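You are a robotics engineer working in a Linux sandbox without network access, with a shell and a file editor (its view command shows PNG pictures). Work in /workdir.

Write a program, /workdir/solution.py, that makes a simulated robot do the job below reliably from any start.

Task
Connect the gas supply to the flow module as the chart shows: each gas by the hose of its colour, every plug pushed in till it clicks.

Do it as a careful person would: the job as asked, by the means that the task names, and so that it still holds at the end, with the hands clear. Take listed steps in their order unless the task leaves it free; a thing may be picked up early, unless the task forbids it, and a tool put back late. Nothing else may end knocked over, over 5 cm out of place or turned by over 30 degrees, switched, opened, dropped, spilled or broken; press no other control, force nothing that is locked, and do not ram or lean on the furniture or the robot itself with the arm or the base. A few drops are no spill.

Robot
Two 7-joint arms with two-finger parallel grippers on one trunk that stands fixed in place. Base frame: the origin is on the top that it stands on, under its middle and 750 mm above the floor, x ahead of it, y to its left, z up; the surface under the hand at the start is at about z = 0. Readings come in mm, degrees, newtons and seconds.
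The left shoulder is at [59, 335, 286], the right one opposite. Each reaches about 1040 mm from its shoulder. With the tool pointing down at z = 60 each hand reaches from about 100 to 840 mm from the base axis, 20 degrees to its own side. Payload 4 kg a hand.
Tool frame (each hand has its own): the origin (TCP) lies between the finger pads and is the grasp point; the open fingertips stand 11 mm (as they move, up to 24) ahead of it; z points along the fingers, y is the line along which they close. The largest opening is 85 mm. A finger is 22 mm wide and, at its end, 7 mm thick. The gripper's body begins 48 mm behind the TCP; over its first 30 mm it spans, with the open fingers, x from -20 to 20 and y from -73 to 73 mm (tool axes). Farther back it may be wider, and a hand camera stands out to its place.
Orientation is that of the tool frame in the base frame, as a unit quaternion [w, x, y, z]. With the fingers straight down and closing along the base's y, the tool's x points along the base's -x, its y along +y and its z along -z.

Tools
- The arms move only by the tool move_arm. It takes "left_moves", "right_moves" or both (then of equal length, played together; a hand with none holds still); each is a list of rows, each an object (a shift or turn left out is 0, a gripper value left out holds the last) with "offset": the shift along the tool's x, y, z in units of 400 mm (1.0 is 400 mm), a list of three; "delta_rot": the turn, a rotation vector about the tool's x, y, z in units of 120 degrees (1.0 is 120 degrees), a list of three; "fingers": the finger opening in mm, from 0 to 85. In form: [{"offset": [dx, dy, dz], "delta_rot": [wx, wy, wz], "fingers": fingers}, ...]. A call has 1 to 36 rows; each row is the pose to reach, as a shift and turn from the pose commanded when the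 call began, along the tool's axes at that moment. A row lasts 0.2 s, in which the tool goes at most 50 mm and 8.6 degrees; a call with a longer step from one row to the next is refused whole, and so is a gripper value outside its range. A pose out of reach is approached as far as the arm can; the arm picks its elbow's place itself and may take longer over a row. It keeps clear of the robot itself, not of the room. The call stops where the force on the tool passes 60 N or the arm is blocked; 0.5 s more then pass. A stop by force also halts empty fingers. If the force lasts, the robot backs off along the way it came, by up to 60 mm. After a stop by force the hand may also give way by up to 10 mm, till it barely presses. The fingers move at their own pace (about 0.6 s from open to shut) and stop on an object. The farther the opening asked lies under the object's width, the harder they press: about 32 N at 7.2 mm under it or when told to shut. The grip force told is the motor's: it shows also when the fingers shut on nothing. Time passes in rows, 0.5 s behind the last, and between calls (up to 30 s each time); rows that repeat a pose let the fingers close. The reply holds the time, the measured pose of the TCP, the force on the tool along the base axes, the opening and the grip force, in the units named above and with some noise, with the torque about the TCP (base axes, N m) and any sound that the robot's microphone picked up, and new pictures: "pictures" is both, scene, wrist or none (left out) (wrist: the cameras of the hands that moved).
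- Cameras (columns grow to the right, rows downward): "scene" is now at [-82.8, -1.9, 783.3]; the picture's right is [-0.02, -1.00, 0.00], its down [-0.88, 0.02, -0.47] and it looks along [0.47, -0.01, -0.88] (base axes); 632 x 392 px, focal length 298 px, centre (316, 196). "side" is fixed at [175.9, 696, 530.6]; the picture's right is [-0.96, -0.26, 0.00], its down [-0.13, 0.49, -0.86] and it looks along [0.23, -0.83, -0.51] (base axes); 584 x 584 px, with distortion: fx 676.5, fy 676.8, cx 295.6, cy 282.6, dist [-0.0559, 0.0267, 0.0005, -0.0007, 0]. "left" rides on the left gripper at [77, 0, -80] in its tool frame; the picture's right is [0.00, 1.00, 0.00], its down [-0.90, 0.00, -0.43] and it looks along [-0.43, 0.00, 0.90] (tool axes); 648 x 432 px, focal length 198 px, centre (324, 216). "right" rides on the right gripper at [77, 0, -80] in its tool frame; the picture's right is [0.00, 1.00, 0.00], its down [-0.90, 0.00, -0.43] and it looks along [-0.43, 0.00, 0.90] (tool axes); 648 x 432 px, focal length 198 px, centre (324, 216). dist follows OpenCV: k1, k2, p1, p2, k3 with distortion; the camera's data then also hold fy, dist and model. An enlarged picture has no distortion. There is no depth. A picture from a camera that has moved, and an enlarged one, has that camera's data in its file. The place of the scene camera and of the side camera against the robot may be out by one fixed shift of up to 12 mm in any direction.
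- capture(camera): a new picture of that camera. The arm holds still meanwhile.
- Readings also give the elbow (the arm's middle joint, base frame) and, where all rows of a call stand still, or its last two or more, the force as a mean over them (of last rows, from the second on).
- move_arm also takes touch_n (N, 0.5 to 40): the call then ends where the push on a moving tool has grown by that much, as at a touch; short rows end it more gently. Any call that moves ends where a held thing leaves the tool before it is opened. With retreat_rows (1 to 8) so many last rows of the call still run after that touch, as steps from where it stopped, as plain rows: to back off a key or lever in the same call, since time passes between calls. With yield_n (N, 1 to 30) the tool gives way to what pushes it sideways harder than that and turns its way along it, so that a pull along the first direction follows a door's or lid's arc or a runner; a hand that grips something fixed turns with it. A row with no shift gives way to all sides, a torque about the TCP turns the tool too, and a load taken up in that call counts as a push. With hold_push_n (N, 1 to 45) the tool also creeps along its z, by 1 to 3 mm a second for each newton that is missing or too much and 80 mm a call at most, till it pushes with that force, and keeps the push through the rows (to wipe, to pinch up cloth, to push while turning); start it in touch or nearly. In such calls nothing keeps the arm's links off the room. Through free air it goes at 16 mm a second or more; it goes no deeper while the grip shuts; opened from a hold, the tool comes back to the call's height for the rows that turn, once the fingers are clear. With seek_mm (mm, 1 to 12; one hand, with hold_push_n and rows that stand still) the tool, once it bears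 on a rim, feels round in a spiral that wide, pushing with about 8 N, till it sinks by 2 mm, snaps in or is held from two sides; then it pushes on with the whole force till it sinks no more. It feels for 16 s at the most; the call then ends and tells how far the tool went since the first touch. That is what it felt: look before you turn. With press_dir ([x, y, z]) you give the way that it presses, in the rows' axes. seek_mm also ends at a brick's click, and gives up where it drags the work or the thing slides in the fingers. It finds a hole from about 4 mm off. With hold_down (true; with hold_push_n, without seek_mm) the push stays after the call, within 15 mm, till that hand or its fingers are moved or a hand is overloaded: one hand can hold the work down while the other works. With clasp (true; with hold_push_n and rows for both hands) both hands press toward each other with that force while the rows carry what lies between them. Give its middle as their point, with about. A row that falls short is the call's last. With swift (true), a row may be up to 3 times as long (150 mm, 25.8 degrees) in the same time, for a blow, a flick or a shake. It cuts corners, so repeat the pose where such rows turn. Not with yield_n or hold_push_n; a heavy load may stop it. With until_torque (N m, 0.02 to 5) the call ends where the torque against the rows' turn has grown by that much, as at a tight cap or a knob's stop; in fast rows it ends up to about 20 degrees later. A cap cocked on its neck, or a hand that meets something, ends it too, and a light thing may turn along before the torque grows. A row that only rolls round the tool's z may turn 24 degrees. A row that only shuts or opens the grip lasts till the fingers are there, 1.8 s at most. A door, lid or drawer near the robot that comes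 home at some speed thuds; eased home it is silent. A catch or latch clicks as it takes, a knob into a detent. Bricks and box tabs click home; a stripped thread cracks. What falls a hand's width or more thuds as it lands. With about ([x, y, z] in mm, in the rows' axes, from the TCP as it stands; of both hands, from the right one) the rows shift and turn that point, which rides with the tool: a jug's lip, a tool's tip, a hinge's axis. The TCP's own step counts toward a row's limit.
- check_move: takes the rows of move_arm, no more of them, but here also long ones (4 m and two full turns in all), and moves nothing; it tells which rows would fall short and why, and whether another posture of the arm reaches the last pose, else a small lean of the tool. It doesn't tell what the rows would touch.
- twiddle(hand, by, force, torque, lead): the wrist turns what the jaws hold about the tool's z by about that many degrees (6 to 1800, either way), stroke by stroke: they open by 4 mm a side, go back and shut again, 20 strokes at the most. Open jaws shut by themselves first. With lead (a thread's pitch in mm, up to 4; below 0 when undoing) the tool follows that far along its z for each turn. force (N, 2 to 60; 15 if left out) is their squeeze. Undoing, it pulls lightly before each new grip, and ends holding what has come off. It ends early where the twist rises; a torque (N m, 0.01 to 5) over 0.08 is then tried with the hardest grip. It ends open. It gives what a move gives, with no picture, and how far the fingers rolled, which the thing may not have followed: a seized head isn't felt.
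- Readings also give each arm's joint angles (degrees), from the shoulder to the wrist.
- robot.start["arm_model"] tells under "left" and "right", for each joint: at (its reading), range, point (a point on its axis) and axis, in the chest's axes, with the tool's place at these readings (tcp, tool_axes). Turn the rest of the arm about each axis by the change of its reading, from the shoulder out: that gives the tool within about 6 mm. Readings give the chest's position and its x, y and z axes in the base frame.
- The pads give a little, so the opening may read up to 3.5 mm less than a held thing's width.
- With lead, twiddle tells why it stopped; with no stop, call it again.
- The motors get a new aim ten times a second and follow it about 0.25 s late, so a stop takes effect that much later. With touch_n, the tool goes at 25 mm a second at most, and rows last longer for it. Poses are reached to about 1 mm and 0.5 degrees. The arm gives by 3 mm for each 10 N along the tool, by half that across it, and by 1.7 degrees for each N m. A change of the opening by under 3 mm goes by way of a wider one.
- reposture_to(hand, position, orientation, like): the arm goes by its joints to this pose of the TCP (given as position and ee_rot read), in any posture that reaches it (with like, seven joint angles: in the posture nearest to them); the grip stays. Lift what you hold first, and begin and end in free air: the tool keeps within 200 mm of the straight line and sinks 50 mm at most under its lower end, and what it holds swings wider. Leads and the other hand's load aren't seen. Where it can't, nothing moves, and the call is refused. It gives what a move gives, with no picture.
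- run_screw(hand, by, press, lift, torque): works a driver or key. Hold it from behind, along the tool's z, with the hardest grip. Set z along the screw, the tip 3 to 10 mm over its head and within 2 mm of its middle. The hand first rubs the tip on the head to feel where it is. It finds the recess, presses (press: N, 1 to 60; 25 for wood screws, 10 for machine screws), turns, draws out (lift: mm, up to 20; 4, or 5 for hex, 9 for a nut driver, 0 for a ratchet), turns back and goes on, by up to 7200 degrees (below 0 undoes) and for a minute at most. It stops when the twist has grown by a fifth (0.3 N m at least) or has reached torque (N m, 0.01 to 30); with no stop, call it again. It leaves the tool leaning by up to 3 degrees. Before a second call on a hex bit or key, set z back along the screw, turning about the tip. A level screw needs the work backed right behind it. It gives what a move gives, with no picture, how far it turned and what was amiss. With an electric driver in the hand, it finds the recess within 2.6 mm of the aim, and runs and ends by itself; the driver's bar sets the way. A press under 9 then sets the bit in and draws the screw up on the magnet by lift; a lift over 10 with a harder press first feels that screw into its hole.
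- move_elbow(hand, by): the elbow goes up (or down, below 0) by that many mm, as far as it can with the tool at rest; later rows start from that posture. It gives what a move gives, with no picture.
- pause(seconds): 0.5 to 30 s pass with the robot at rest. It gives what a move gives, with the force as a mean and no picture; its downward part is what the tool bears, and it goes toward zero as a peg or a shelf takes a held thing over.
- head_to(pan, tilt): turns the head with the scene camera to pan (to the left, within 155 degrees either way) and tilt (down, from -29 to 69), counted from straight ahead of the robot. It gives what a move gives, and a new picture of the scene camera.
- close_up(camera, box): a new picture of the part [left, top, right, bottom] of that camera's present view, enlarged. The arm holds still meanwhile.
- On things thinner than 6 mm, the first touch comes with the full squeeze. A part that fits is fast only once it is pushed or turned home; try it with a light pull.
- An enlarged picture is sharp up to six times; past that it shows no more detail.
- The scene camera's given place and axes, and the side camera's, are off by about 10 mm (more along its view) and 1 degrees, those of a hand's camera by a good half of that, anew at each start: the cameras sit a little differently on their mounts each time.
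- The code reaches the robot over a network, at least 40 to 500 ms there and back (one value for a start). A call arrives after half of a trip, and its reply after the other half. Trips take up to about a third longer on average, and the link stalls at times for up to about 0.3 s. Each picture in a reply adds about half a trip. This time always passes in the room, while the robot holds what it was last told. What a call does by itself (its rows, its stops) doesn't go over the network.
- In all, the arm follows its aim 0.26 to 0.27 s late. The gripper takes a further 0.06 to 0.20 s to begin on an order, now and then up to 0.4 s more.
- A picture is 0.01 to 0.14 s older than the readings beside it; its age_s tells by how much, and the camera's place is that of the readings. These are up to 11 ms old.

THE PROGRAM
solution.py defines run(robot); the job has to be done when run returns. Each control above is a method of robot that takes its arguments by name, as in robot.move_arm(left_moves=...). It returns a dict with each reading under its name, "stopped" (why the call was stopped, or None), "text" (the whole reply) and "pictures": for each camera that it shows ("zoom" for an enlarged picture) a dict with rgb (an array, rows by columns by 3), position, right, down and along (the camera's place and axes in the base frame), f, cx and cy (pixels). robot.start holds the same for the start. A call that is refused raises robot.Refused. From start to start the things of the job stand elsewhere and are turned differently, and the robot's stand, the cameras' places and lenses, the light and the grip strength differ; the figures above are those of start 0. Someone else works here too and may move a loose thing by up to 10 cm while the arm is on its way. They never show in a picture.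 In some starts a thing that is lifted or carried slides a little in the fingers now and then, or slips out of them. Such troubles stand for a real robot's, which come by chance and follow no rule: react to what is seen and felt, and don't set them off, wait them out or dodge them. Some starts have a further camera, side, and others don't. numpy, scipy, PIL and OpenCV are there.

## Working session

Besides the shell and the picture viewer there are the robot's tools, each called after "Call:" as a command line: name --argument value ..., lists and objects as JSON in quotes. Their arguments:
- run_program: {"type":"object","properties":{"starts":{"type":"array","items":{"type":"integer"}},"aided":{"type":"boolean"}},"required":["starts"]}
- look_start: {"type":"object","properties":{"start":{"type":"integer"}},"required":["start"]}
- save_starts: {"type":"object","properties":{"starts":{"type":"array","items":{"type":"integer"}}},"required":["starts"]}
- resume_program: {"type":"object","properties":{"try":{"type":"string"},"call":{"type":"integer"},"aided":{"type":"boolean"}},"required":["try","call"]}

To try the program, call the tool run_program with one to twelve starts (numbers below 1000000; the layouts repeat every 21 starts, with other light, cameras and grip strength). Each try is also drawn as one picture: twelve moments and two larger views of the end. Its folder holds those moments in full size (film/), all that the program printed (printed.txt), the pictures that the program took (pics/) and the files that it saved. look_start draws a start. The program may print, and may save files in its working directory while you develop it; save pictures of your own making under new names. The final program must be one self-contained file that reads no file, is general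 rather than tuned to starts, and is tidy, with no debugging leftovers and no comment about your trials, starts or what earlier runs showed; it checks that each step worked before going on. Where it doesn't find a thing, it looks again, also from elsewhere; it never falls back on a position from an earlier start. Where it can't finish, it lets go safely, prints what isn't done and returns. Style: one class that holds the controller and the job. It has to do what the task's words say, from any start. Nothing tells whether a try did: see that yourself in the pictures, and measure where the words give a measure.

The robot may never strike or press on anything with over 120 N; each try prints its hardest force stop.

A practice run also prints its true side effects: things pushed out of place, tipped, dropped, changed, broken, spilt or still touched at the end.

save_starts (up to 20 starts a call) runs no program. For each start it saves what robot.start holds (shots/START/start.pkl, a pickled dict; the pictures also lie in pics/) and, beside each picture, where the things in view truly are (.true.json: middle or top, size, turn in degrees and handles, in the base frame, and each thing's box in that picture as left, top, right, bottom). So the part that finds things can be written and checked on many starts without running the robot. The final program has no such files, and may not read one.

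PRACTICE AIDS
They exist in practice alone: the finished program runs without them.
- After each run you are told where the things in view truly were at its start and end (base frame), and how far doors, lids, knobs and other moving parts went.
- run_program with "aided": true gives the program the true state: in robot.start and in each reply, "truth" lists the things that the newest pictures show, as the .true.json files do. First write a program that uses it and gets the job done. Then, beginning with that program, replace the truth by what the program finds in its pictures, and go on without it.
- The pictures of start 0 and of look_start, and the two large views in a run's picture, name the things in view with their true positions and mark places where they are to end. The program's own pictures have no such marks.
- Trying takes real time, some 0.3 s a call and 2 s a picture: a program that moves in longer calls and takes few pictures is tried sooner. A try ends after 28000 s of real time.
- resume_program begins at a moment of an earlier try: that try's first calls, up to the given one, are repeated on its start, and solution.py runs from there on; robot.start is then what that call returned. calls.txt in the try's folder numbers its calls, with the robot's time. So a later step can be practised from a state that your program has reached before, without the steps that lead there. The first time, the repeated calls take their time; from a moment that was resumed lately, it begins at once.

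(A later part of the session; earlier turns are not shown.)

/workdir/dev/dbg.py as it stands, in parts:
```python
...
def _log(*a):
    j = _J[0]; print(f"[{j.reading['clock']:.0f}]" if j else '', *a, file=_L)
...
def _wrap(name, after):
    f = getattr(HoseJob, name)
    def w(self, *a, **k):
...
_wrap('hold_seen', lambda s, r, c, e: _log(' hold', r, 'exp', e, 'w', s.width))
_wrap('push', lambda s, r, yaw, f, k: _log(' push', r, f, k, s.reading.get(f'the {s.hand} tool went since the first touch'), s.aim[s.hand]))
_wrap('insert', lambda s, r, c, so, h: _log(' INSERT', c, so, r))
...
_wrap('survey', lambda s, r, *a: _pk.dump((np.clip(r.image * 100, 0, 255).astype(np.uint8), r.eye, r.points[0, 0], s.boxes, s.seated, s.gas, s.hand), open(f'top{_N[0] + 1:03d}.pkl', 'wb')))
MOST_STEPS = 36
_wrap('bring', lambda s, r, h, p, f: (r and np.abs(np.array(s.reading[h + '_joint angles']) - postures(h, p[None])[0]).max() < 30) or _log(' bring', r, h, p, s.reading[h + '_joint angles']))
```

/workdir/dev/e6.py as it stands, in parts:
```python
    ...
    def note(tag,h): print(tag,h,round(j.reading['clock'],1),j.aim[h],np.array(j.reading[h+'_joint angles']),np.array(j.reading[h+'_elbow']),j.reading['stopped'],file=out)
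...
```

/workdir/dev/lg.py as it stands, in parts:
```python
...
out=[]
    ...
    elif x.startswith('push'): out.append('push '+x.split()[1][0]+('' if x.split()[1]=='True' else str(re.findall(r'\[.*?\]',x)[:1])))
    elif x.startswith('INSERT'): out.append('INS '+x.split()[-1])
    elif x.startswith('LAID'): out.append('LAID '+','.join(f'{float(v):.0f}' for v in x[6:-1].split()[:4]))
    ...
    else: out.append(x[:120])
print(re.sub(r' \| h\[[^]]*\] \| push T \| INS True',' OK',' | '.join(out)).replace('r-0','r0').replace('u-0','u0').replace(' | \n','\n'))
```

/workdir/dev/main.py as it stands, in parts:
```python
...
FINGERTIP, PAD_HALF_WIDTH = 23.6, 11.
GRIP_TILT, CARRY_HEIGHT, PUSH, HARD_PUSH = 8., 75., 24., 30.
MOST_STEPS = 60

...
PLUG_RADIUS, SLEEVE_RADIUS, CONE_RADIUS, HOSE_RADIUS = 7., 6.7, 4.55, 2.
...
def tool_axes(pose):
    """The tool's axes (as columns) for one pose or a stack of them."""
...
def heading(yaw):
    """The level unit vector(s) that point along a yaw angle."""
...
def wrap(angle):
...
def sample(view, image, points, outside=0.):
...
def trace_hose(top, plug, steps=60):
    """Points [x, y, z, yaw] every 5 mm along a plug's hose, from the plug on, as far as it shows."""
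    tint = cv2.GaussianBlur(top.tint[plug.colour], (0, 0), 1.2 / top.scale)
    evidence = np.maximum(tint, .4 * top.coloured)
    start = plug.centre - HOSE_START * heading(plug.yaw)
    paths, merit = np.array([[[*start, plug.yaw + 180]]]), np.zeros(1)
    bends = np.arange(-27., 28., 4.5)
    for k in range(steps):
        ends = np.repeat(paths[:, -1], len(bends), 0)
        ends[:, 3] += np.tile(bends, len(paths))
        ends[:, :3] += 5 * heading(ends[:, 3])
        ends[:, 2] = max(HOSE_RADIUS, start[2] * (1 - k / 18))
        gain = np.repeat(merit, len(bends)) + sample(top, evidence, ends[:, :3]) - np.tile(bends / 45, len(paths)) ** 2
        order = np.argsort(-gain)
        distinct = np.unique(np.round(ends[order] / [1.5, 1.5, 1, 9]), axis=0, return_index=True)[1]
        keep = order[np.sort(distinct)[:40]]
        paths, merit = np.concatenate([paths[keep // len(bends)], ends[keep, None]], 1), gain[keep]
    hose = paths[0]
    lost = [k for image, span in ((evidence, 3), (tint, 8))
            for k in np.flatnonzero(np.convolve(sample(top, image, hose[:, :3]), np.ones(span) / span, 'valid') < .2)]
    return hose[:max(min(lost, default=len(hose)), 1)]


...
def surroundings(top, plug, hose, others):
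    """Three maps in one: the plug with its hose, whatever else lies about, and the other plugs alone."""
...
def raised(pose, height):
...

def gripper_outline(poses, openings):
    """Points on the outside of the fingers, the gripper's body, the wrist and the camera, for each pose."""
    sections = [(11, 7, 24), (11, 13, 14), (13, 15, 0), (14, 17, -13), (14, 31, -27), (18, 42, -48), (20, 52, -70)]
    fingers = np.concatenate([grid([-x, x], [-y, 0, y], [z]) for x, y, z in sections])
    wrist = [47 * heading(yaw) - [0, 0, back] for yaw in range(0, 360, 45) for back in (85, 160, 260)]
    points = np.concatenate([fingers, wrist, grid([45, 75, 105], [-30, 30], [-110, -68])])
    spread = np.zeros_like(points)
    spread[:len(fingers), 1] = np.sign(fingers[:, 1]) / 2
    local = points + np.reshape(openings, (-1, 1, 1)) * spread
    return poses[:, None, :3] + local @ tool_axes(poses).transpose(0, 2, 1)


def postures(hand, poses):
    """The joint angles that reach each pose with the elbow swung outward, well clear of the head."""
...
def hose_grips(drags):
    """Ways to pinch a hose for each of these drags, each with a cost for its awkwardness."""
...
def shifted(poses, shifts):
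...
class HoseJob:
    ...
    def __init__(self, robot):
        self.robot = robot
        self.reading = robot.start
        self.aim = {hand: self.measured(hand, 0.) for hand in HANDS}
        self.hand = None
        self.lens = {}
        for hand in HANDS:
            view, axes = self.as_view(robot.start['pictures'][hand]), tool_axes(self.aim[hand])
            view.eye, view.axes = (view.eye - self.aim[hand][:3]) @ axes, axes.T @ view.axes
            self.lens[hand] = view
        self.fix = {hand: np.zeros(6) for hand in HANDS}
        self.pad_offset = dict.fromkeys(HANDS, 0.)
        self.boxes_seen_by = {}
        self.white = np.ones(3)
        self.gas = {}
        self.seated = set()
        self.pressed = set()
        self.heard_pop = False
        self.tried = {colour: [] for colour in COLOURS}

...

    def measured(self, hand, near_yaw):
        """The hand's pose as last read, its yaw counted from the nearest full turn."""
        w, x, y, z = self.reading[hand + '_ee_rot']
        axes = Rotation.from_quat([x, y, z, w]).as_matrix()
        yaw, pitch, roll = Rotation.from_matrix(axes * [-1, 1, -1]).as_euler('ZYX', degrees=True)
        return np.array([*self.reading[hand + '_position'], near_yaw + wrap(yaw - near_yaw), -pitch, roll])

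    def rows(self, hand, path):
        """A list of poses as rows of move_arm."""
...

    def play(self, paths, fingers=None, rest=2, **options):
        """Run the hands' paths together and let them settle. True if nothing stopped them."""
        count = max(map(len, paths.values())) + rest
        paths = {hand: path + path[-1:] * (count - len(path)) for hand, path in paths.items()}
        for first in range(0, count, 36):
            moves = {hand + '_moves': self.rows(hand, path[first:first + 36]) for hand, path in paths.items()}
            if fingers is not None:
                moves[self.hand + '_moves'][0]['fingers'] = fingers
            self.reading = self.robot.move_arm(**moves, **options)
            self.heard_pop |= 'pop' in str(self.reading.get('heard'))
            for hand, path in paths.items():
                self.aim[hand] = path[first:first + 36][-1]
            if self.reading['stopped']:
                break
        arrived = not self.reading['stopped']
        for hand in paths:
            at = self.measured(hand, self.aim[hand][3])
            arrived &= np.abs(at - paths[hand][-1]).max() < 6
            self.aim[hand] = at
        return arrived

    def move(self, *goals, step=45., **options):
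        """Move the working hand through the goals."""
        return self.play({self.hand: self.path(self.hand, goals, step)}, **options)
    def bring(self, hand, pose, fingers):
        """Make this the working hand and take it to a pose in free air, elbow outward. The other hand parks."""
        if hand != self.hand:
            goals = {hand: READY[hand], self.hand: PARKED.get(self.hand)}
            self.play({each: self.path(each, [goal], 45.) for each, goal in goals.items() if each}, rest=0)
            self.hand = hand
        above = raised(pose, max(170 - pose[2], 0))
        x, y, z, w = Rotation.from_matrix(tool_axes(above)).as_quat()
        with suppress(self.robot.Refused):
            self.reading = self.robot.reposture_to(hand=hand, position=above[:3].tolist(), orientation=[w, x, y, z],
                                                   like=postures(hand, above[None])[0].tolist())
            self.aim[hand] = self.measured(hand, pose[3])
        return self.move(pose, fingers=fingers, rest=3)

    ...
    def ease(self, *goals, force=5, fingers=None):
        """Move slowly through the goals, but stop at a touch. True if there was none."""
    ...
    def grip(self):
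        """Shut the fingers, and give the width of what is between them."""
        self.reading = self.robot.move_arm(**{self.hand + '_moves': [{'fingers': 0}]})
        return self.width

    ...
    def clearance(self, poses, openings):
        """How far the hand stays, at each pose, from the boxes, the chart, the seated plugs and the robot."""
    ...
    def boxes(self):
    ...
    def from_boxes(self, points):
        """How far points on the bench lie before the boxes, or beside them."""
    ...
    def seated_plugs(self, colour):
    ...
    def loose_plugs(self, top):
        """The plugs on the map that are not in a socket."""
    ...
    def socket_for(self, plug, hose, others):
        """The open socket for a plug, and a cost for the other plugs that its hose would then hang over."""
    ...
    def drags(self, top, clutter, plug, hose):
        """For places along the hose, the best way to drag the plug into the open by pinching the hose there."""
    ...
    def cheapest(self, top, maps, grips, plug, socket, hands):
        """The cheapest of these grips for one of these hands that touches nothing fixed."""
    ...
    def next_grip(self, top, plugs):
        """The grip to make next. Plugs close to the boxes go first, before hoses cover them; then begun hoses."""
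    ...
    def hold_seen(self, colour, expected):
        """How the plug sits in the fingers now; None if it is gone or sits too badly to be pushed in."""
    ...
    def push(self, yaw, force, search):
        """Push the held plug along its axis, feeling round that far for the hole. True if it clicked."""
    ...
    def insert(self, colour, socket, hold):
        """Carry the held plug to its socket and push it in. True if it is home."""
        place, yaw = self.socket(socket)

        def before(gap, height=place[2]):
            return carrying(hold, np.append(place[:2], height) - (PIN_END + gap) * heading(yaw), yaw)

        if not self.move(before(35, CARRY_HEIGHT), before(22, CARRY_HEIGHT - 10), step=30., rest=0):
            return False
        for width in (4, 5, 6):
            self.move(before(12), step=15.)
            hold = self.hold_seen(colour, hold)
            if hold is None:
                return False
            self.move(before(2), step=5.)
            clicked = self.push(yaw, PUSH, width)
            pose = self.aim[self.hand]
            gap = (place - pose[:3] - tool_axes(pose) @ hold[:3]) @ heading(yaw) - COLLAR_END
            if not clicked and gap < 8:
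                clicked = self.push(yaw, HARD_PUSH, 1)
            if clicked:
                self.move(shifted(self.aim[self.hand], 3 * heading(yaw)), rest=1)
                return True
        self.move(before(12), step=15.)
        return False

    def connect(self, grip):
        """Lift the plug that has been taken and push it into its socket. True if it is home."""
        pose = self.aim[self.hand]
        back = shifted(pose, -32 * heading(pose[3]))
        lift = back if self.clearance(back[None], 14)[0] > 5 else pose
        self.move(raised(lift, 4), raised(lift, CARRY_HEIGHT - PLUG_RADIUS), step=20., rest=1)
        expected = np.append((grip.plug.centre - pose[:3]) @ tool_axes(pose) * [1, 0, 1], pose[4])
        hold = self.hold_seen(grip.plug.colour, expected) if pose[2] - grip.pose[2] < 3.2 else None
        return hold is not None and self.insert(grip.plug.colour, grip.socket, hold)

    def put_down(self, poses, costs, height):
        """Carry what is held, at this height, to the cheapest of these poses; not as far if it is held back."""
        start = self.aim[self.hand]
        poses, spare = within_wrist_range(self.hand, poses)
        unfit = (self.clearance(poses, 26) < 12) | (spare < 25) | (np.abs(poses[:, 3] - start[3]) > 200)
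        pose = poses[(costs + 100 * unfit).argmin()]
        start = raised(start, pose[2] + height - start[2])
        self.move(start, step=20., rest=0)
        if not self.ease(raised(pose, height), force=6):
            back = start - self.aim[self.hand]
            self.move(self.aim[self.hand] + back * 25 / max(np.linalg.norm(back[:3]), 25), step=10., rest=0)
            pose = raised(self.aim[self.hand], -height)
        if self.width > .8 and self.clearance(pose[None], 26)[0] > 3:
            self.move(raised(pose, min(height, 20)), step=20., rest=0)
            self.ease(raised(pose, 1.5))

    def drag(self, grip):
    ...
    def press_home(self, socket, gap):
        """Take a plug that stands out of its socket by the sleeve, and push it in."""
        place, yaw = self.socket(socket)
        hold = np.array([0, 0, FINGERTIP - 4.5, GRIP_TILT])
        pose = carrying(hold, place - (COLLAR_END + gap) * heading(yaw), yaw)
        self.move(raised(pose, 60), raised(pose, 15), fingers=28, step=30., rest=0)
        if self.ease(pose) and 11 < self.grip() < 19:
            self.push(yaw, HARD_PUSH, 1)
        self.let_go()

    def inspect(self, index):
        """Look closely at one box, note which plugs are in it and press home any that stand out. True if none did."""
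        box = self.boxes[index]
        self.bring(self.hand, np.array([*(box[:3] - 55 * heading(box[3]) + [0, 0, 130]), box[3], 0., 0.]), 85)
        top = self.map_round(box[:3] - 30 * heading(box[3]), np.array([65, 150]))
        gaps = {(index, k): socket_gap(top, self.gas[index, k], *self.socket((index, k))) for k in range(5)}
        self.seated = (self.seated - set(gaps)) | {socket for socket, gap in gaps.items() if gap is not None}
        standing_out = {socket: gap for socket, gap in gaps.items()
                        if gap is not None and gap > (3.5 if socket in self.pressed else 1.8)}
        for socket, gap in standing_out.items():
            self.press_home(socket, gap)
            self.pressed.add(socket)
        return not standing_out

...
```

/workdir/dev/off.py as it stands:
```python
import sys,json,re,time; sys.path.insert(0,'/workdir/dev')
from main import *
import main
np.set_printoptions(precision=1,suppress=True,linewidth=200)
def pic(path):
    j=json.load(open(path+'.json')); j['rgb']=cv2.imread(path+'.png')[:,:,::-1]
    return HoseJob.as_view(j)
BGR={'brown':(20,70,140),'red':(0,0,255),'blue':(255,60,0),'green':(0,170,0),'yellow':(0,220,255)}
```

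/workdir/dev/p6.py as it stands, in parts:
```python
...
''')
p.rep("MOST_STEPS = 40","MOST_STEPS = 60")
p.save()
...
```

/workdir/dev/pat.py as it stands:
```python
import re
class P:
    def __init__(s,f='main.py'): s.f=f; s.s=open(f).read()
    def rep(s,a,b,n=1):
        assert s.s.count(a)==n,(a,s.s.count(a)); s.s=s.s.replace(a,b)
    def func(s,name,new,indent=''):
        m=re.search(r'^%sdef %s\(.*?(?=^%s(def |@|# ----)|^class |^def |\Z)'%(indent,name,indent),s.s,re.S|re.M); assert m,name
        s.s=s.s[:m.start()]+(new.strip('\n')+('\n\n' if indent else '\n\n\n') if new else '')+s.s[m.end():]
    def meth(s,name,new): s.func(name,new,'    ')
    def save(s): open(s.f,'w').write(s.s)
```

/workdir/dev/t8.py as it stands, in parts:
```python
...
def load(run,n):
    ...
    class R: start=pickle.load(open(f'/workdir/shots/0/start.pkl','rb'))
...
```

View /tmp/a.png

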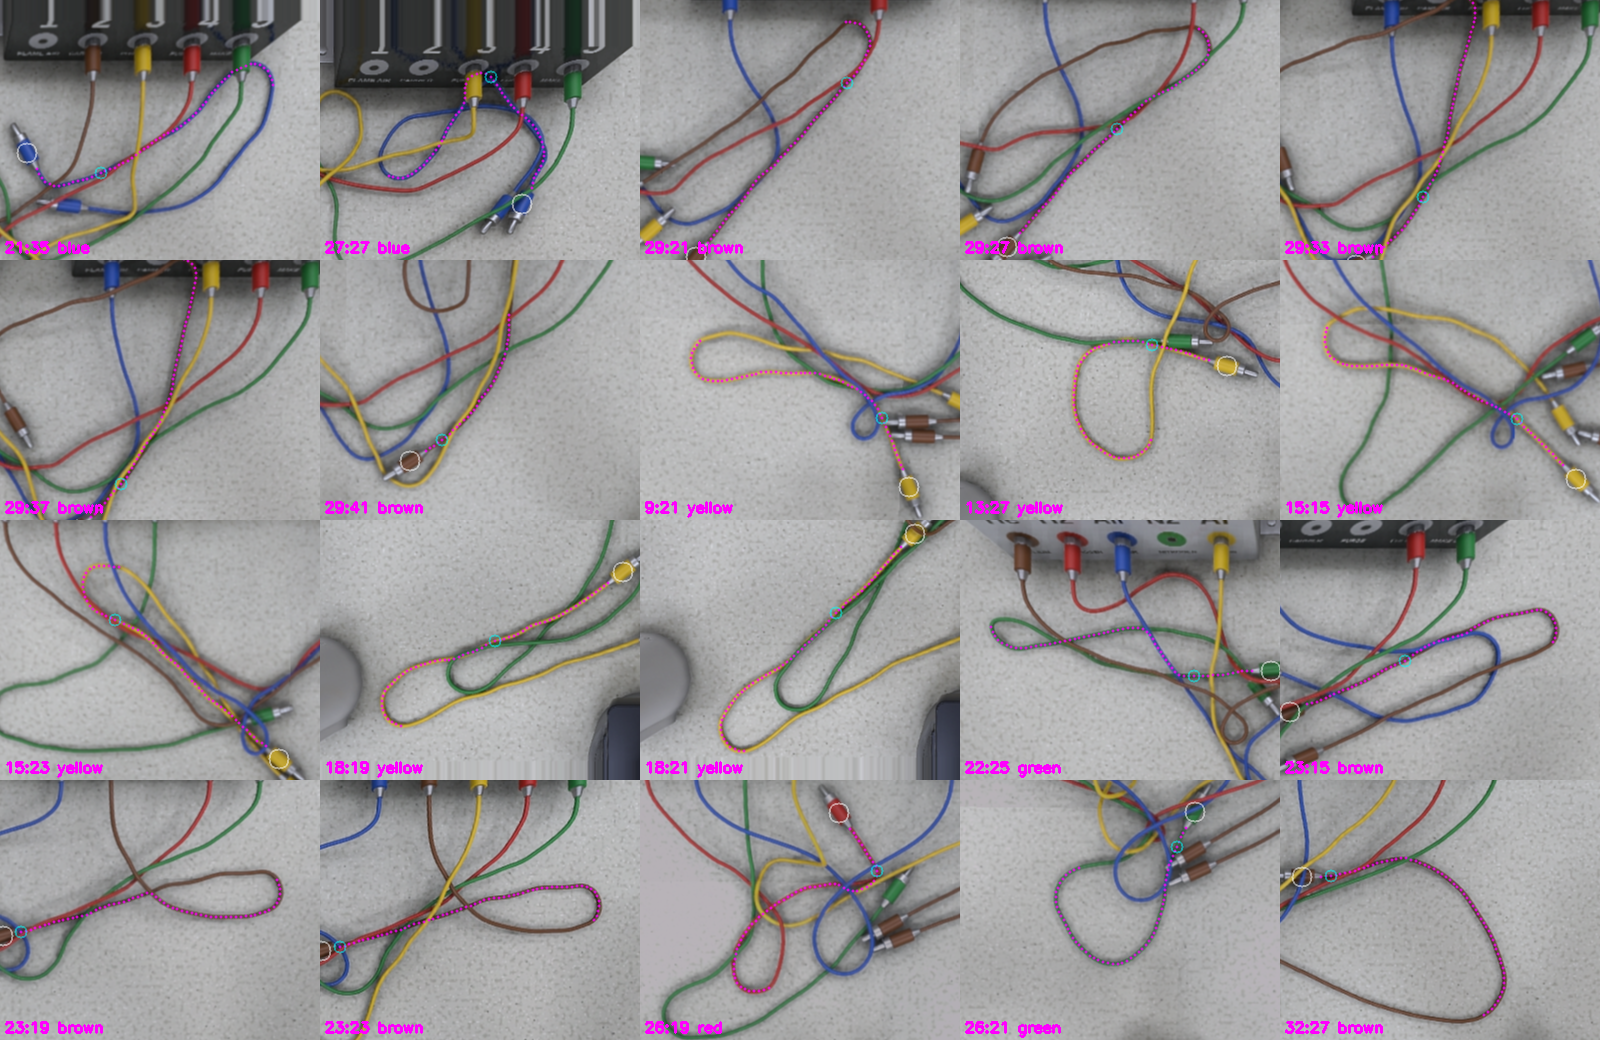

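```bash
cd /workdir/dev; cat > p7.py <<'EOF'
from pat import P
p=P()
p.rep("GRIP_TILT, CARRY_HEIGHT, PUSH, HARD_PUSH = 8., 75., 24., 30.\n", """GRIP_TILT, CARRY_HEIGHT = 8., 75.
TUG, PUSH, HARD_PUSH = 8., 17., 25.
""")
p.rep("""    lost = [k for image, span in ((evidence, 3), (tint, 8))
            for k in np.flatnonzero(np.convolve(sample(top, image, hose[:, :3]), np.ones(span) / span, 'valid') < .2)]
    return hose[:max(min(lost, default=len(hose)), 1)]
""","""    own = sample(top, tint, hose[:, :3])
    retraced = np.tril((np.linalg.norm(hose[:, None, :2] - hose[:, :2], axis=2) < 3)
                       & (np.abs(wrap(hose[:, None, 3] - hose[:, 3])) > 150)).any(1)
    faded = [np.convolve(values, np.ones(span), 'valid') < .6
             for values, span in ((sample(top, evidence, hose[:, :3]), 3), (own, min(20, steps)))]
    lost = min((k for signs in (retraced, *faded) for k in np.flatnonzero(signs)), default=steps)
    return hose[:max(np.flatnonzero(own[:lost + 1] > .4), default=0) + 1]
""")
p.rep('''"""Points [x, y, z, yaw] every 5 mm along a plug's hose, from the plug on, as far as it shows."""''',
      '''"""Points [x, y, z, yaw] every 5 mm along a plug's hose, also under other hoses, as far as it shows."""''')
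p.rep("        self.heard_pop = False\n        self.tried", "        self.heard_click = self.heard_pop = False\n        self.tried")
p.rep("""    def measured(self, hand, near_yaw):""", '''    def note(self, reply):
        """Keep a reply as the latest reading, and mind whether a plug was heard to click in or to pop out."""
        self.reading = reply
        self.heard_click |= 'snap' in str(reply.get('heard'))
        self.heard_pop |= 'pop' in str(reply.get('heard'))

    def measured(self, hand, near_yaw):''')
p.meth('play', '''
    def play(self, paths, fingers=None, rest=2, **options):
        """Run the hands' paths together and let them settle. True if nothing stopped them."""
        def shortfall():
            return max(np.abs(self.measured(hand, path[-1][3]) - path[-1]).max() for hand, path in paths.items())

        count = max(map(len, paths.values())) + rest
        paths = {hand: path + path[-1:] * (count - len(path)) for hand, path in paths.items()}
        for first in range(0, count, 36):
            moves = {hand + '_moves': self.rows(hand, path[first:first + 36]) for hand, path in paths.items()}
            if fingers is not None:
                moves[self.hand + '_moves'][0]['fingers'] = fingers
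            self.note(self.robot.move_arm(**moves, **options))
            for hand, path in paths.items():
                self.aim[hand] = path[first:first + 36][-1]
            if self.reading['stopped']:
                break
        if not self.reading['stopped'] and shortfall() > 3:
            self.note(self.robot.pause(seconds=.6))
        for hand in paths:
            self.aim[hand] = self.measured(hand, self.aim[hand][3])
        return not self.reading['stopped'] and shortfall() < 6
''')
p.rep("""            self.reading = self.robot.reposture_to(hand=hand, position=above[:3].tolist(), orientation=[w, x, y, z],
                                                   like=postures(hand, above[None])[0].tolist())
""","""            self.note(self.robot.reposture_to(hand=hand, position=above[:3].tolist(), orientation=[w, x, y, z],
                                              like=postures(hand, above[None])[0].tolist()))
""")
p.rep("""        self.reading = self.robot.move_arm(**{self.hand + '_moves': [{'fingers': 0}]})
""","""        self.note(self.robot.move_arm(**{self.hand + '_moves': [{'fingers': 0}]}))
""")
p.meth('push','''
    def feel_for_hole(self, yaw, width):
        """Push the held plug along its axis, feeling round that far for the hole."""
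        way = tool_axes(self.aim[self.hand]).T @ heading(yaw)
        self.play({self.hand: [self.aim[self.hand]]}, rest=1, hold_push_n=24, press_dir=way.tolist(), seek_mm=width)

    def push_home(self, yaw):
        """Push the held plug straight in as far as it goes; once more and harder if it hasn't clicked."""
        for force in (PUSH, HARD_PUSH):
            self.move(shifted(self.aim[self.hand], 32 * heading(yaw)), step=2.5, rest=0, touch_n=force)
            if self.heard_click:
                return
''')
p.rep("""        if not self.move(before(35, CARRY_HEIGHT), before(22, CARRY_HEIGHT - 10), step=30., rest=0):
""","""        if not self.move(before(35, CARRY_HEIGHT), before(22, CARRY_HEIGHT - 10), step=15., rest=0, touch_n=TUG):
""")
p.rep("""            clicked = self.push(yaw, PUSH, width)
""","""            self.heard_click = False
            self.feel_for_hole(yaw, width)
""")
p.rep("""            if not clicked and gap < 8:
                clicked = self.push(yaw, HARD_PUSH, 1)
            if clicked:
                self.move(shifted(self.aim[self.hand], 3 * heading(yaw)), rest=1)
                return True
""","""            if self.heard_click or gap < 8:
                self.push_home(yaw)
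            if self.heard_click:
                return True
""")
p.rep("""        self.move(raised(lift, 4), raised(lift, CARRY_HEIGHT - PLUG_RADIUS), step=20., rest=1)
        expected = np.append((grip.plug.centre - pose[:3]) @ tool_axes(pose) * [1, 0, 1], pose[4])
        hold = self.hold_seen(grip.plug.colour, expected) if pose[2] - grip.pose[2] < 3.2 else None
""","""        self.move(raised(pose, 2), rest=0)
        if not self.ease(raised(lift, 4), raised(lift, CARRY_HEIGHT - PLUG_RADIUS), force=TUG) or pose[2] - grip.pose[2] > 3.2:
            return False
        expected = np.append((grip.plug.centre - pose[:3]) @ tool_axes(pose) * [1, 0, 1], pose[4])
        hold = self.hold_seen(grip.plug.colour, expected)
""")
p.rep("""        start = raised(start, pose[2] + height - start[2])
        self.move(start, step=20., rest=0)
        if not self.ease(raised(pose, height), force=6):
            back = start - self.aim[self.hand]
            self.move(self.aim[self.hand] + back * 25 / max(np.linalg.norm(back[:3]), 25), step=10., rest=0)
            pose = raised(self.aim[self.hand], -height)
        if self.width > .8 and self.clearance(pose[None], 26)[0] > 3:
            self.move(raised(pose, min(height, 20)), step=20., rest=0)
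            self.ease(raised(pose, 1.5))
""","""        self.move(raised(start, 3), rest=0)
        if not self.ease(at_height(start, pose[2] + height), raised(pose, height), force=6):
            back = at_height(start - self.aim[self.hand], 0)
            self.move(self.aim[self.hand] + back * 25 / max(np.linalg.norm(back[:3]), 25), step=10., rest=0)
            pose = at_height(self.aim[self.hand], pose[2])
        if self.width > .8 and self.clearance(pose[None], 26)[0] > 3:
            self.ease(raised(pose, 1.5))
""")
p.rep("""def gripper_outline(poses""","""def at_height(pose, height):
    return raised(pose, height - pose[2])


def gripper_outline(poses""")
p.rep("""        if self.ease(pose) and 11 < self.grip() < 19:
            self.push(yaw, HARD_PUSH, 1)
""","""        if self.ease(pose) and 11 < self.grip() < 19:
            self.heard_click = False
            self.push_home(yaw)
""")
p.rep("gap > (3.5 if socket in self.pressed else 1.8)}","gap > (2.1 if socket in self.pressed else 1.3)}")
p.save()
d=open('dbg.py').read()
d=d.replace("""_wrap('push', lambda s, r, yaw, f, k: _log(' push', r, f, k, s.reading.get(f'the {s.hand} tool went since the first touch'), s.aim[s.hand]))""",
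"""_wrap('feel_for_hole', lambda s, r, yaw, k: _log(' push', s.heard_click, k, s.reading.get(f'the {s.hand} tool went since the first touch'), s.aim[s.hand]))
_wrap('push_home', lambda s, r, yaw: _log(' home', s.heard_click, s.aim[s.hand], s.reading[s.hand + '_ft_force'], s.width))
_wrap('note', lambda s, r, R: 'pop' in str(R.get('heard')) and _log(' POP'))""").replace("MOST_STEPS = 36","MOST_STEPS = 40")
open('dbg.py','w').write(d)
l=open('lg.py').read()
l=l.replace("    elif x.startswith('INSERT')","    elif x.startswith('home'): out.append('home '+x.split()[1][0])\n    elif x.startswith('INSERT')").replace(r"push T \| INS True",r"push T \| home T \| INS True")
open('lg.py','w').write(l)
EOF
python p7.py && python t8.py 019_start23 21 23 25 29 32 36 019_start28 19 25 27 && cat t9.py | head -30
```

```text
[0] NEXT seated 8 loose 2 yellow at [114.1 -72.9] yaw -124 sc 1.66 -> (1, 2) right reach 0 pose [ 115.6  -70.8   24.9 -124.2    8.     0. ] open 25 cost 0.67 run 0 /tmp/d001_map.jpg
019_start23 21 1.2 False
[0] NEXT seated 9 loose 1 brown at [297.1 -84.9] yaw 103 sc 1.38 -> (0, 0) left reach 0 pose [297.7 -87.3  24.9 103.2   8.    0. ] open 25 cost 7.80 run -42 /tmp/d002_map.jpg
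019_start23 23 0.9 False
[0] NEXT seated 9 loose 1 brown at [292.2 -52.6] yaw 441 sc 0.00 -> (0, 0) left reach 153 pose [ 309.7 -204.2   23.6   98.9    0.     0. ] open 13 cost 10.41 run 0 /tmp/d003_map.jpg
019_start23 25 0.9 5.4
[0] NEXT seated 9 loose 1 brown at [ 332.9 -207.8] yaw 409 sc 0.00 -> (0, 0) left reach 134 pose [ 275.  -328.6   23.6   98.9    0.     0. ] open 20 cost 4.76 run 0 /tmp/d004_map.jpg
019_start23 29 0.9 2.2
[0] NEXT seated 9 loose 1 brown at [281.9 -62.9] yaw 97 sc 1.11 -> (0, 0) left reach 0 pose [283.1 -72.3  24.9  97.2   8.    0. ] open 25 cost 7.57 run -42 /tmp/d005_map.jpg
019_start23 32 0.9 False
[0] NEXT seated 9 loose 1 brown at [256.9 -60.1] yaw 103 sc 1.24 -> (0, 0) left reach 0 pose [257.5 -62.6  24.9 102.6   8.    0. ] open 25 cost 2.34 run 42 /tmp/d006_map.jpg
019_start23 36 0.3 False
[0] NEXT seated 8 loose 1 brown at [ 315.4 -185.5] yaw 103 sc 1.18 -> (1, 1) left reach 0 pose [ 316.  -187.9   24.9  103.2    8.     0. ] open 25 cost 5.98 run 42 /tmp/d007_map.jpg
019_start28 19 0.9 False
[0] NEXT seated 9 loose 1 brown at [ 307.1 -242.5] yaw 134 sc 1.40 -> (0, 0) left reach 0 pose [ 312.5 -250.    24.9  103.8    8.     0. ] open 34 cost 8.20 run 0 /tmp/d008_map.jpg
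019_start28 25 0.9 False
[0] NEXT seated 9 loose 1 brown at [340.9  33.5] yaw 67 sc 1.15 -> (0, 0) left reach 0 pose [338.6  32.4  24.9  27.2   8.    0. ] open 44 cost 9.57 run 30 /tmp/d009_map.jpg
019_start28 27 0.9 False
# dry run of handle() with a dummy robot
from t8 import *
for run,n in (('014_start0',43),('014_start5',9)):
    j,top=load(run,n); g=j.next_grip(top,j.loose_plugs(top)); j.hand=g.hand; j.aim[g.hand]=raised(g.pose,110)
    def play(paths,**k):
        for h,pp in paths.items(): j.aim[h]=pp[-1]
        print('   play',pp[-1],len(pp),k); return True
    j.play=play; j.bring=lambda *a:True; j.in_reach=lambda *a:True; j.map_round=lambda *a:top; j._top=top
    j.reading=dict(j.reading); j.reading[g.hand+'_grip_width']=3 if g.pinch else 14; j.grip=lambda: j.width; j.hold_seen=lambda *a:None
    t=time.time(); j.handle(top,g); print(time.time()-t)
j.reading[g.hand+'_ft_force']=[9,0,0]; j.rise_free()
```

View /tmp/a.png

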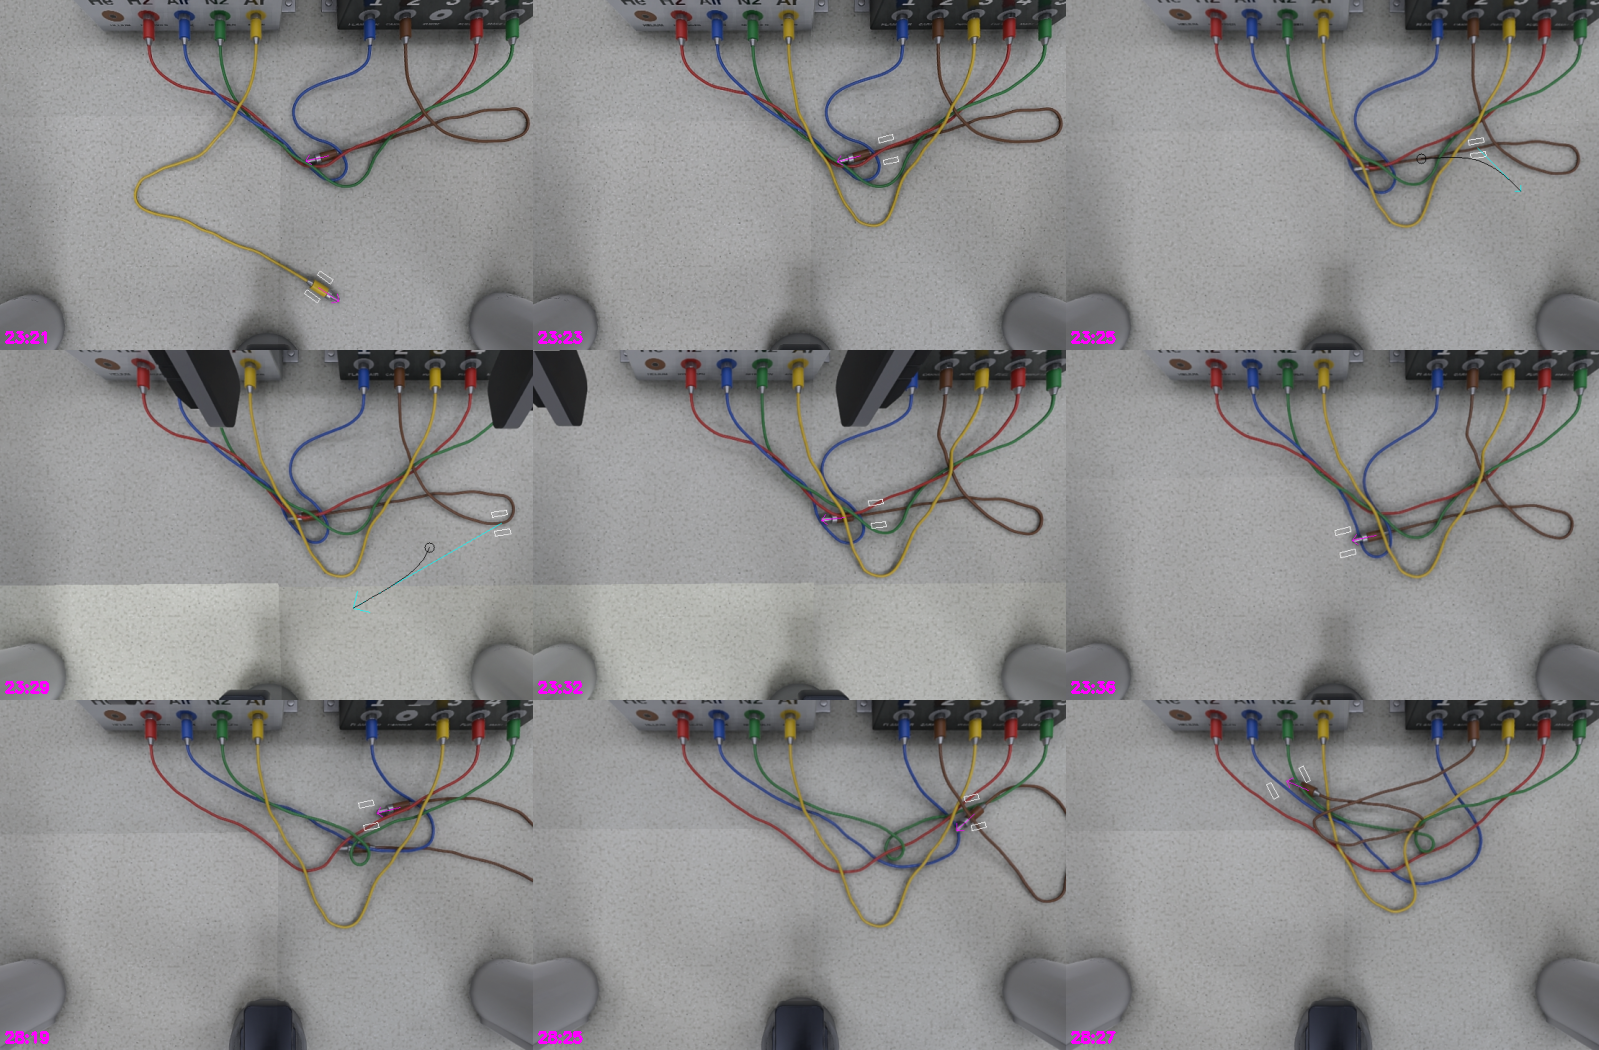

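```bash
cd /workdir/dev; cat > t11.py <<'EOF'
from t8 import *
for a in sys.argv[1:]:
    if not a.isdigit(): run=a; continue
    j,top=load(run,int(a)); plugs=j.loose_plugs(top); plug=j.next_grip(top,plugs).plug
    hose,others=trace_hose(top,plug),[o for o in plugs if o is not plug]; socket,_=j.socket_for(plug,hose,others)
    maps=surroundings(top,plug,hose,others+j.seated_plugs(plug.colour))
    print(run,a,len(hose))
    for d in j.drags(top,maps[...,1],plug,hose)[::2]:
        g=j.cheapest(top,maps,hose_grips([d]),plug,socket,HANDS); print('  ',d.start[:2],d.end[[0,1,3]],round(d.cost,1),round(g.cost,1))
EOF
python t11.py 019_start23 23 32 019_start28 19 25 | grep -v NEXT
```

```text
019_start23 23 61
   [ 305.7 -117.8] [ 256.5 -301.3   75. ] 4.9 12.7
   [ 313.7 -146.7] [ 264.5 -330.2   75. ] 5.1 16.4
   [ 323.5 -174.9] [ 248.5 -304.8   60. ] 5.9 16.8
   [ 332.2 -203.5] [ 257.2 -333.4   60. ] 3.1 15.2
   [ 342.1 -231.8] [ 207.7 -366.2   45. ] 8.8 17.6
   [ 351.1 -260.3] [ 335.6 -318.3   76. ] 6.2 8.8
   [ 356.8 -289.7] [ 386.8 -341.6  119.5] 6.5 8.7
   [ 362.1 -319.1] [ 414.1 -349.1  148.1] 7.2 9.5
   [ 363.5 -349. ] [ 445.6 -371.   164.2] 8.8 11.3
   [ 343.  -366.4] [ 454.1 -336.6 -165. ] 15.2 17.6
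019_start23 32 61
   [287.  -96.5] [152.6  37.8 -45. ] 4.9 14.0
   [ 291.5 -126.1] [121.8  43.6 -45. ] 5.3 10.6
   [ 297.2 -155.5] [297.2 144.5 -90. ] 6.1 14.8
   [ 302.9 -184.9] [ 422.9   22.9 -120. ] 7.4 15.6
   [ 307.4 -214.6] [ 225.3 -236.6   16. ] 4.9 12.4
   [ 306.2 -243.3] [ 306.2 -303.3   89.5] 8.9 16.7
   [ 285.2 -264.6] [ 345.4 -324.7  134. ] 9.3 17.0
   [ 269.1 -289.9] [ 380.2 -319.6  164.6] 9.5 13.1
   [ 259.4 -318. ] [ 370.5 -347.8  164.7] 10.1 12.4
   [ 274.9 -340.2] [ 389.9 -340.2  179.9] 9.9 12.3
019_start28 19 61
   [ 323.2 -218.6] [ 265.7 -318.2   60.1] 5.1 18.6
   [ 328.1 -248.2] [ 246.8 -329.5   45.2] 5.9 16.0
   [ 328.7 -278. ] [ 229.1 -335.5   30.2] 4.9 12.5
   [ 325.8 -307.7] [ 195.9 -382.7   30. ] 5.2 8.6
   [ 317.2 -336.4] [ 105.  -124.3  -45. ] 3.1 6.3
   [ 303.5 -362.8] [ 133.8 -193.1  -45. ] 6.0 9.4
   [ 283.4 -385. ] [ 163.4 -177.1  -60. ] 6.4 9.7
   [ 261.1 -404.8] [ 111.1 -145.   -60. ] 5.1 8.6
   [ 236.1 -421.3] [  86.1 -161.5  -60. ] 6.0 10.1
   [ 209.5 -413.9] [ 131.8 -124.2  -75. ] 3.9 8.7
019_start28 25 61
   [ 329.7 -267.8] [ 121.9 -147.8  -30. ] 5.1 13.4
   [ 344.  -293.9] [344.    6.1 -90. ] 6.0 15.8
   [ 348.1 -323.5] [ 203.2 -362.3   15.1] 4.7 13.1
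   [ 337.3 -350.9] [ 192.4 -389.7   15. ] 5.4 8.4
   [ 315.8 -371.5] [ 170.9 -410.4   15. ] 7.5 11.0
   [ 288.1 -381.5] [ 168.1 -173.7  -60. ] 7.2 10.4
   [ 258.2 -381.7] [ 196.1 -149.9  -75. ] 7.1 10.7
   [ 228.7 -377.2] [ 228.7 -137.2  -90. ] 8.1 12.4
   [ 199.5 -370.3] [ 277.2  -80.6 -105. ] 7.6 11.7
   [ 186.3 -345.4] [ 248.4 -113.6 -105. ] 8.0 14.4
```

```bash
cd /workdir; python - <<'EOF'
import json,glob,collections
D=collections.defaultdict(set)
for f in sorted(glob.glob('shots/*/pics/*.true.json')):
    T=json.load(open(f)); T=T if isinstance(T,list) else T.get('things',T)
    for t in T:
        if 'hose' in t['name']: continue
        c=t.get('centre') or t.get('top'); D[t['name']].add((tuple(round(v) for v in c),tuple(round(v) for v in t.get('size',[])),t.get('yaw')))
for k,v in D.items(): print(k,len(v),sorted(v)[:4])
EOF
ls shots | tr '\n' ' '; ls runs/019_start23/film | tr '\n' ' '
```

```text
green banded collection tube 3 [((396, -565, 48), (16, 15, 88), -90.0), ((446, -615, 48), (16, 15, 88), -90.0), ((446, -565, 48), (16, 15, 88), -90.0)]
0 1 10 11 12 13 14 15 16 17 18 19 2 21 22 23 24 25 26 27 28 29 3 30 31 32 33 34 35 36 37 38 39 4 5 6 7 8 9 00_0s.png 01_26s.png 02_69s.png 03_99s.png 04_148s.png 05_197s.png 06_280s.png 07_360s.png 08_503s.png 09_624s.png 10_811s.png 11_901s.png 
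```

View /workdir/start0/pics/000_scene.png

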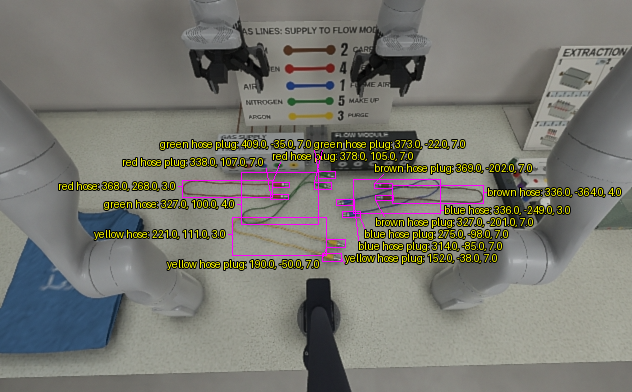

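```bash
cd /workdir/dev; cat > stats.py <<'EOF'
import re,glob,sys,collections,numpy as np
S=collections.defaultdict(lambda:[0,0]); Dg=collections.defaultdict(list)
for f in sorted(sum((glob.glob(f'../runs/{r}_start*/log.txt') for r in sys.argv[1:]),[])):
    steps=[]
    for blk in re.split(r'\[\d+\] NEXT',open(f).read())[1:]:
        m=re.search(r'loose \d+ (\w+) at.*reach (\S+) pose.*cost (\S+) run (\S+)',blk.split('\n')[0])
        if m: steps.append((m[1],abs(float(m[2]))>0,float(m[3]),bool(re.search(r'INSERT.*True',blk)),'take True' in blk))
    for i,(c,pinch,cost,ok,took) in enumerate(steps):
        b=min(int(cost),8)
        if not pinch: S[b][0]+=ok; S[b][1]+=1
        n=next((k-i for k in range(i,len(steps)) if steps[k][0]==c and steps[k][3]),None)
        if n is not None: Dg[pinch,min(int(cost)//2*2,8)].append(sum(s[0]==c for s in steps[i:i+n+1]))
print('sleeve ok/n by cost',sorted(S.items()))
for k in sorted(Dg): print('pinch' if k[0] else 'sleeve',k[1],len(Dg[k]),'steps to connect',round(np.mean(Dg[k]),1))
EOF
python stats.py 015 016 019
```

```text
sleeve ok/n by cost [(0, [118, 120]), (1, [31, 35]), (2, [18, 27]), (3, [7, 12]), (4, [4, 10]), (5, [1, 6]), (6, [0, 2]), (7, [0, 2]), (8, [1, 9])]
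sleeve 0 155 steps to connect 1.1
sleeve 2 39 steps to connect 1.7
sleeve 4 16 steps to connect 2.8
sleeve 6 4 steps to connect 4.5
sleeve 8 9 steps to connect 5.7
pinch 2 29 steps to connect 2.4
pinch 4 29 steps to connect 2.9
pinch 6 11 steps to connect 2.5
pinch 8 17 steps to connect 4.0
```

```bash
cd /workdir/dev; cat > p8.py <<'EOF'
from pat import P
p=P()
p.rep("""        edges = [45 - self.from_boxes(points), 110 - points[..., 0], np.abs(points[..., 1]) - 340]
""","""        edges = [45 - self.from_boxes(points), 110 - points[..., 0], np.abs(points[..., 1] - self.boxes[:, 1].mean()) - 365]
""")
p.rep("""        return min((grip for grip in grips if np.isfinite(grip.cost)), key=lambda grip: grip.cost, default=None)
""","""        return min((grip for grip in grips if np.isfinite(grip.cost)), default=None,
                   key=lambda grip: grip.cost + (not grip.pinch) * max(grip.cost - 4, 0))
""")
p.save()
EOF
python p8.py && python t8.py 019_start23 23 32 019_start28 19 25 | grep NEXT | cut -c1-170; python t9.py 2>&1 | cut -c1-150 | tail -22; cp main.py main_v7.py; cat main.py dbg.py > ../solution.py
```

```text
[0] NEXT seated 9 loose 1 brown at [297.1 -84.9] yaw 103 sc 1.38 -> (0, 0) right reach 184 pose [ 351.1 -260.3   23.6  -81.3    0.     0. ] open 13 cost 7.63 run 0 /tmp/d
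[0] NEXT seated 9 loose 1 brown at [281.9 -62.9] yaw 97 sc 1.11 -> (0, 0) left reach 64 pose [ 291.5 -126.1   23.6   97.2    0.     0. ] open 13 cost 10.63 run 0 /tmp/d00
[0] NEXT seated 8 loose 1 brown at [ 315.4 -185.5] yaw 103 sc 1.18 -> (1, 1) left reach 137 pose [ 321.9 -322.2   23.6   48.2    0.     0. ] open 34 cost 6.02 run 0 /tmp/
[0] NEXT seated 9 loose 1 brown at [ 307.1 -242.5] yaw 134 sc 1.40 -> (0, 0) right reach 113 pose [ 338.3 -348.6   24.9 -113.2    8.     0. ] open 26 cost 5.99 run 0 /tmp
[0]  take True
   play [297.9  55.8  27.9 114.    8.    0. ] 1 {'rest': 0}
   play [311.   26.6  93.9 114.    8.    0. ] 20 {'rest': 1, 'touch_n': 8.0, 'fingers': None}
   play [311.   26.6  96.9 114.    8.    0. ] 1 {'rest': 0}
   play [320.   21.5  92.9  90.    8.    0. ] 5 {'rest': 1, 'touch_n': 6, 'fingers': None}
   play [320.   21.5  26.4  90.    8.    0. ] 14 {'rest': 1, 'touch_n': 5, 'fingers': None}
[0]  LAID [320.   21.5  26.4  90.    8.    0. ]
   play [320.   21.5  26.4  90.    8.    0. ] 1 {'fingers': 26, 'rest': 1}
   play [320.   17.3 120.   90.    8.    0. ] 5 {'rest': 1}
   play [320.   17.3 260.   90.    8.    0. ] 29 {'rest': 1, 'touch_n': 5, 'fingers': 85}
1.4961204528808594
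   play [275.8   8.7  65.   60.    0.    0. ] 11 {'fingers': 85}
   play [275.8   8.7 120.   60.    0.    0. ] 3 {'fingers': 85}
   play [275.8   4.3  65.  100.    0.    0. ] 7 {'fingers': 85}
   play [275.8   4.3 120.  100.    0.    0. ] 3 {'fingers': 40}
   play [275.8   2.2  65.   20.    0.    0. ] 12 {'fingers': 85}
   play [275.8   2.2 120.   20.    0.    0. ] 3 {'fingers': 40}
   play [275.8   1.1  65.   90.    0.    0. ] 10 {'fingers': 85}
   play [275.8   1.1 120.   90.    0.    0. ] 3 {'fingers': 40}
   play [275.8   0.5  65.  -10.    0.    0. ] 13 {'fingers': 85}
   play [275.8   0.5 120.  -10.    0.    0. ] 3 {'fingers': 40}
[0]  ROSE [275.8   0.5 120.  -10.    0.    0. ]
```

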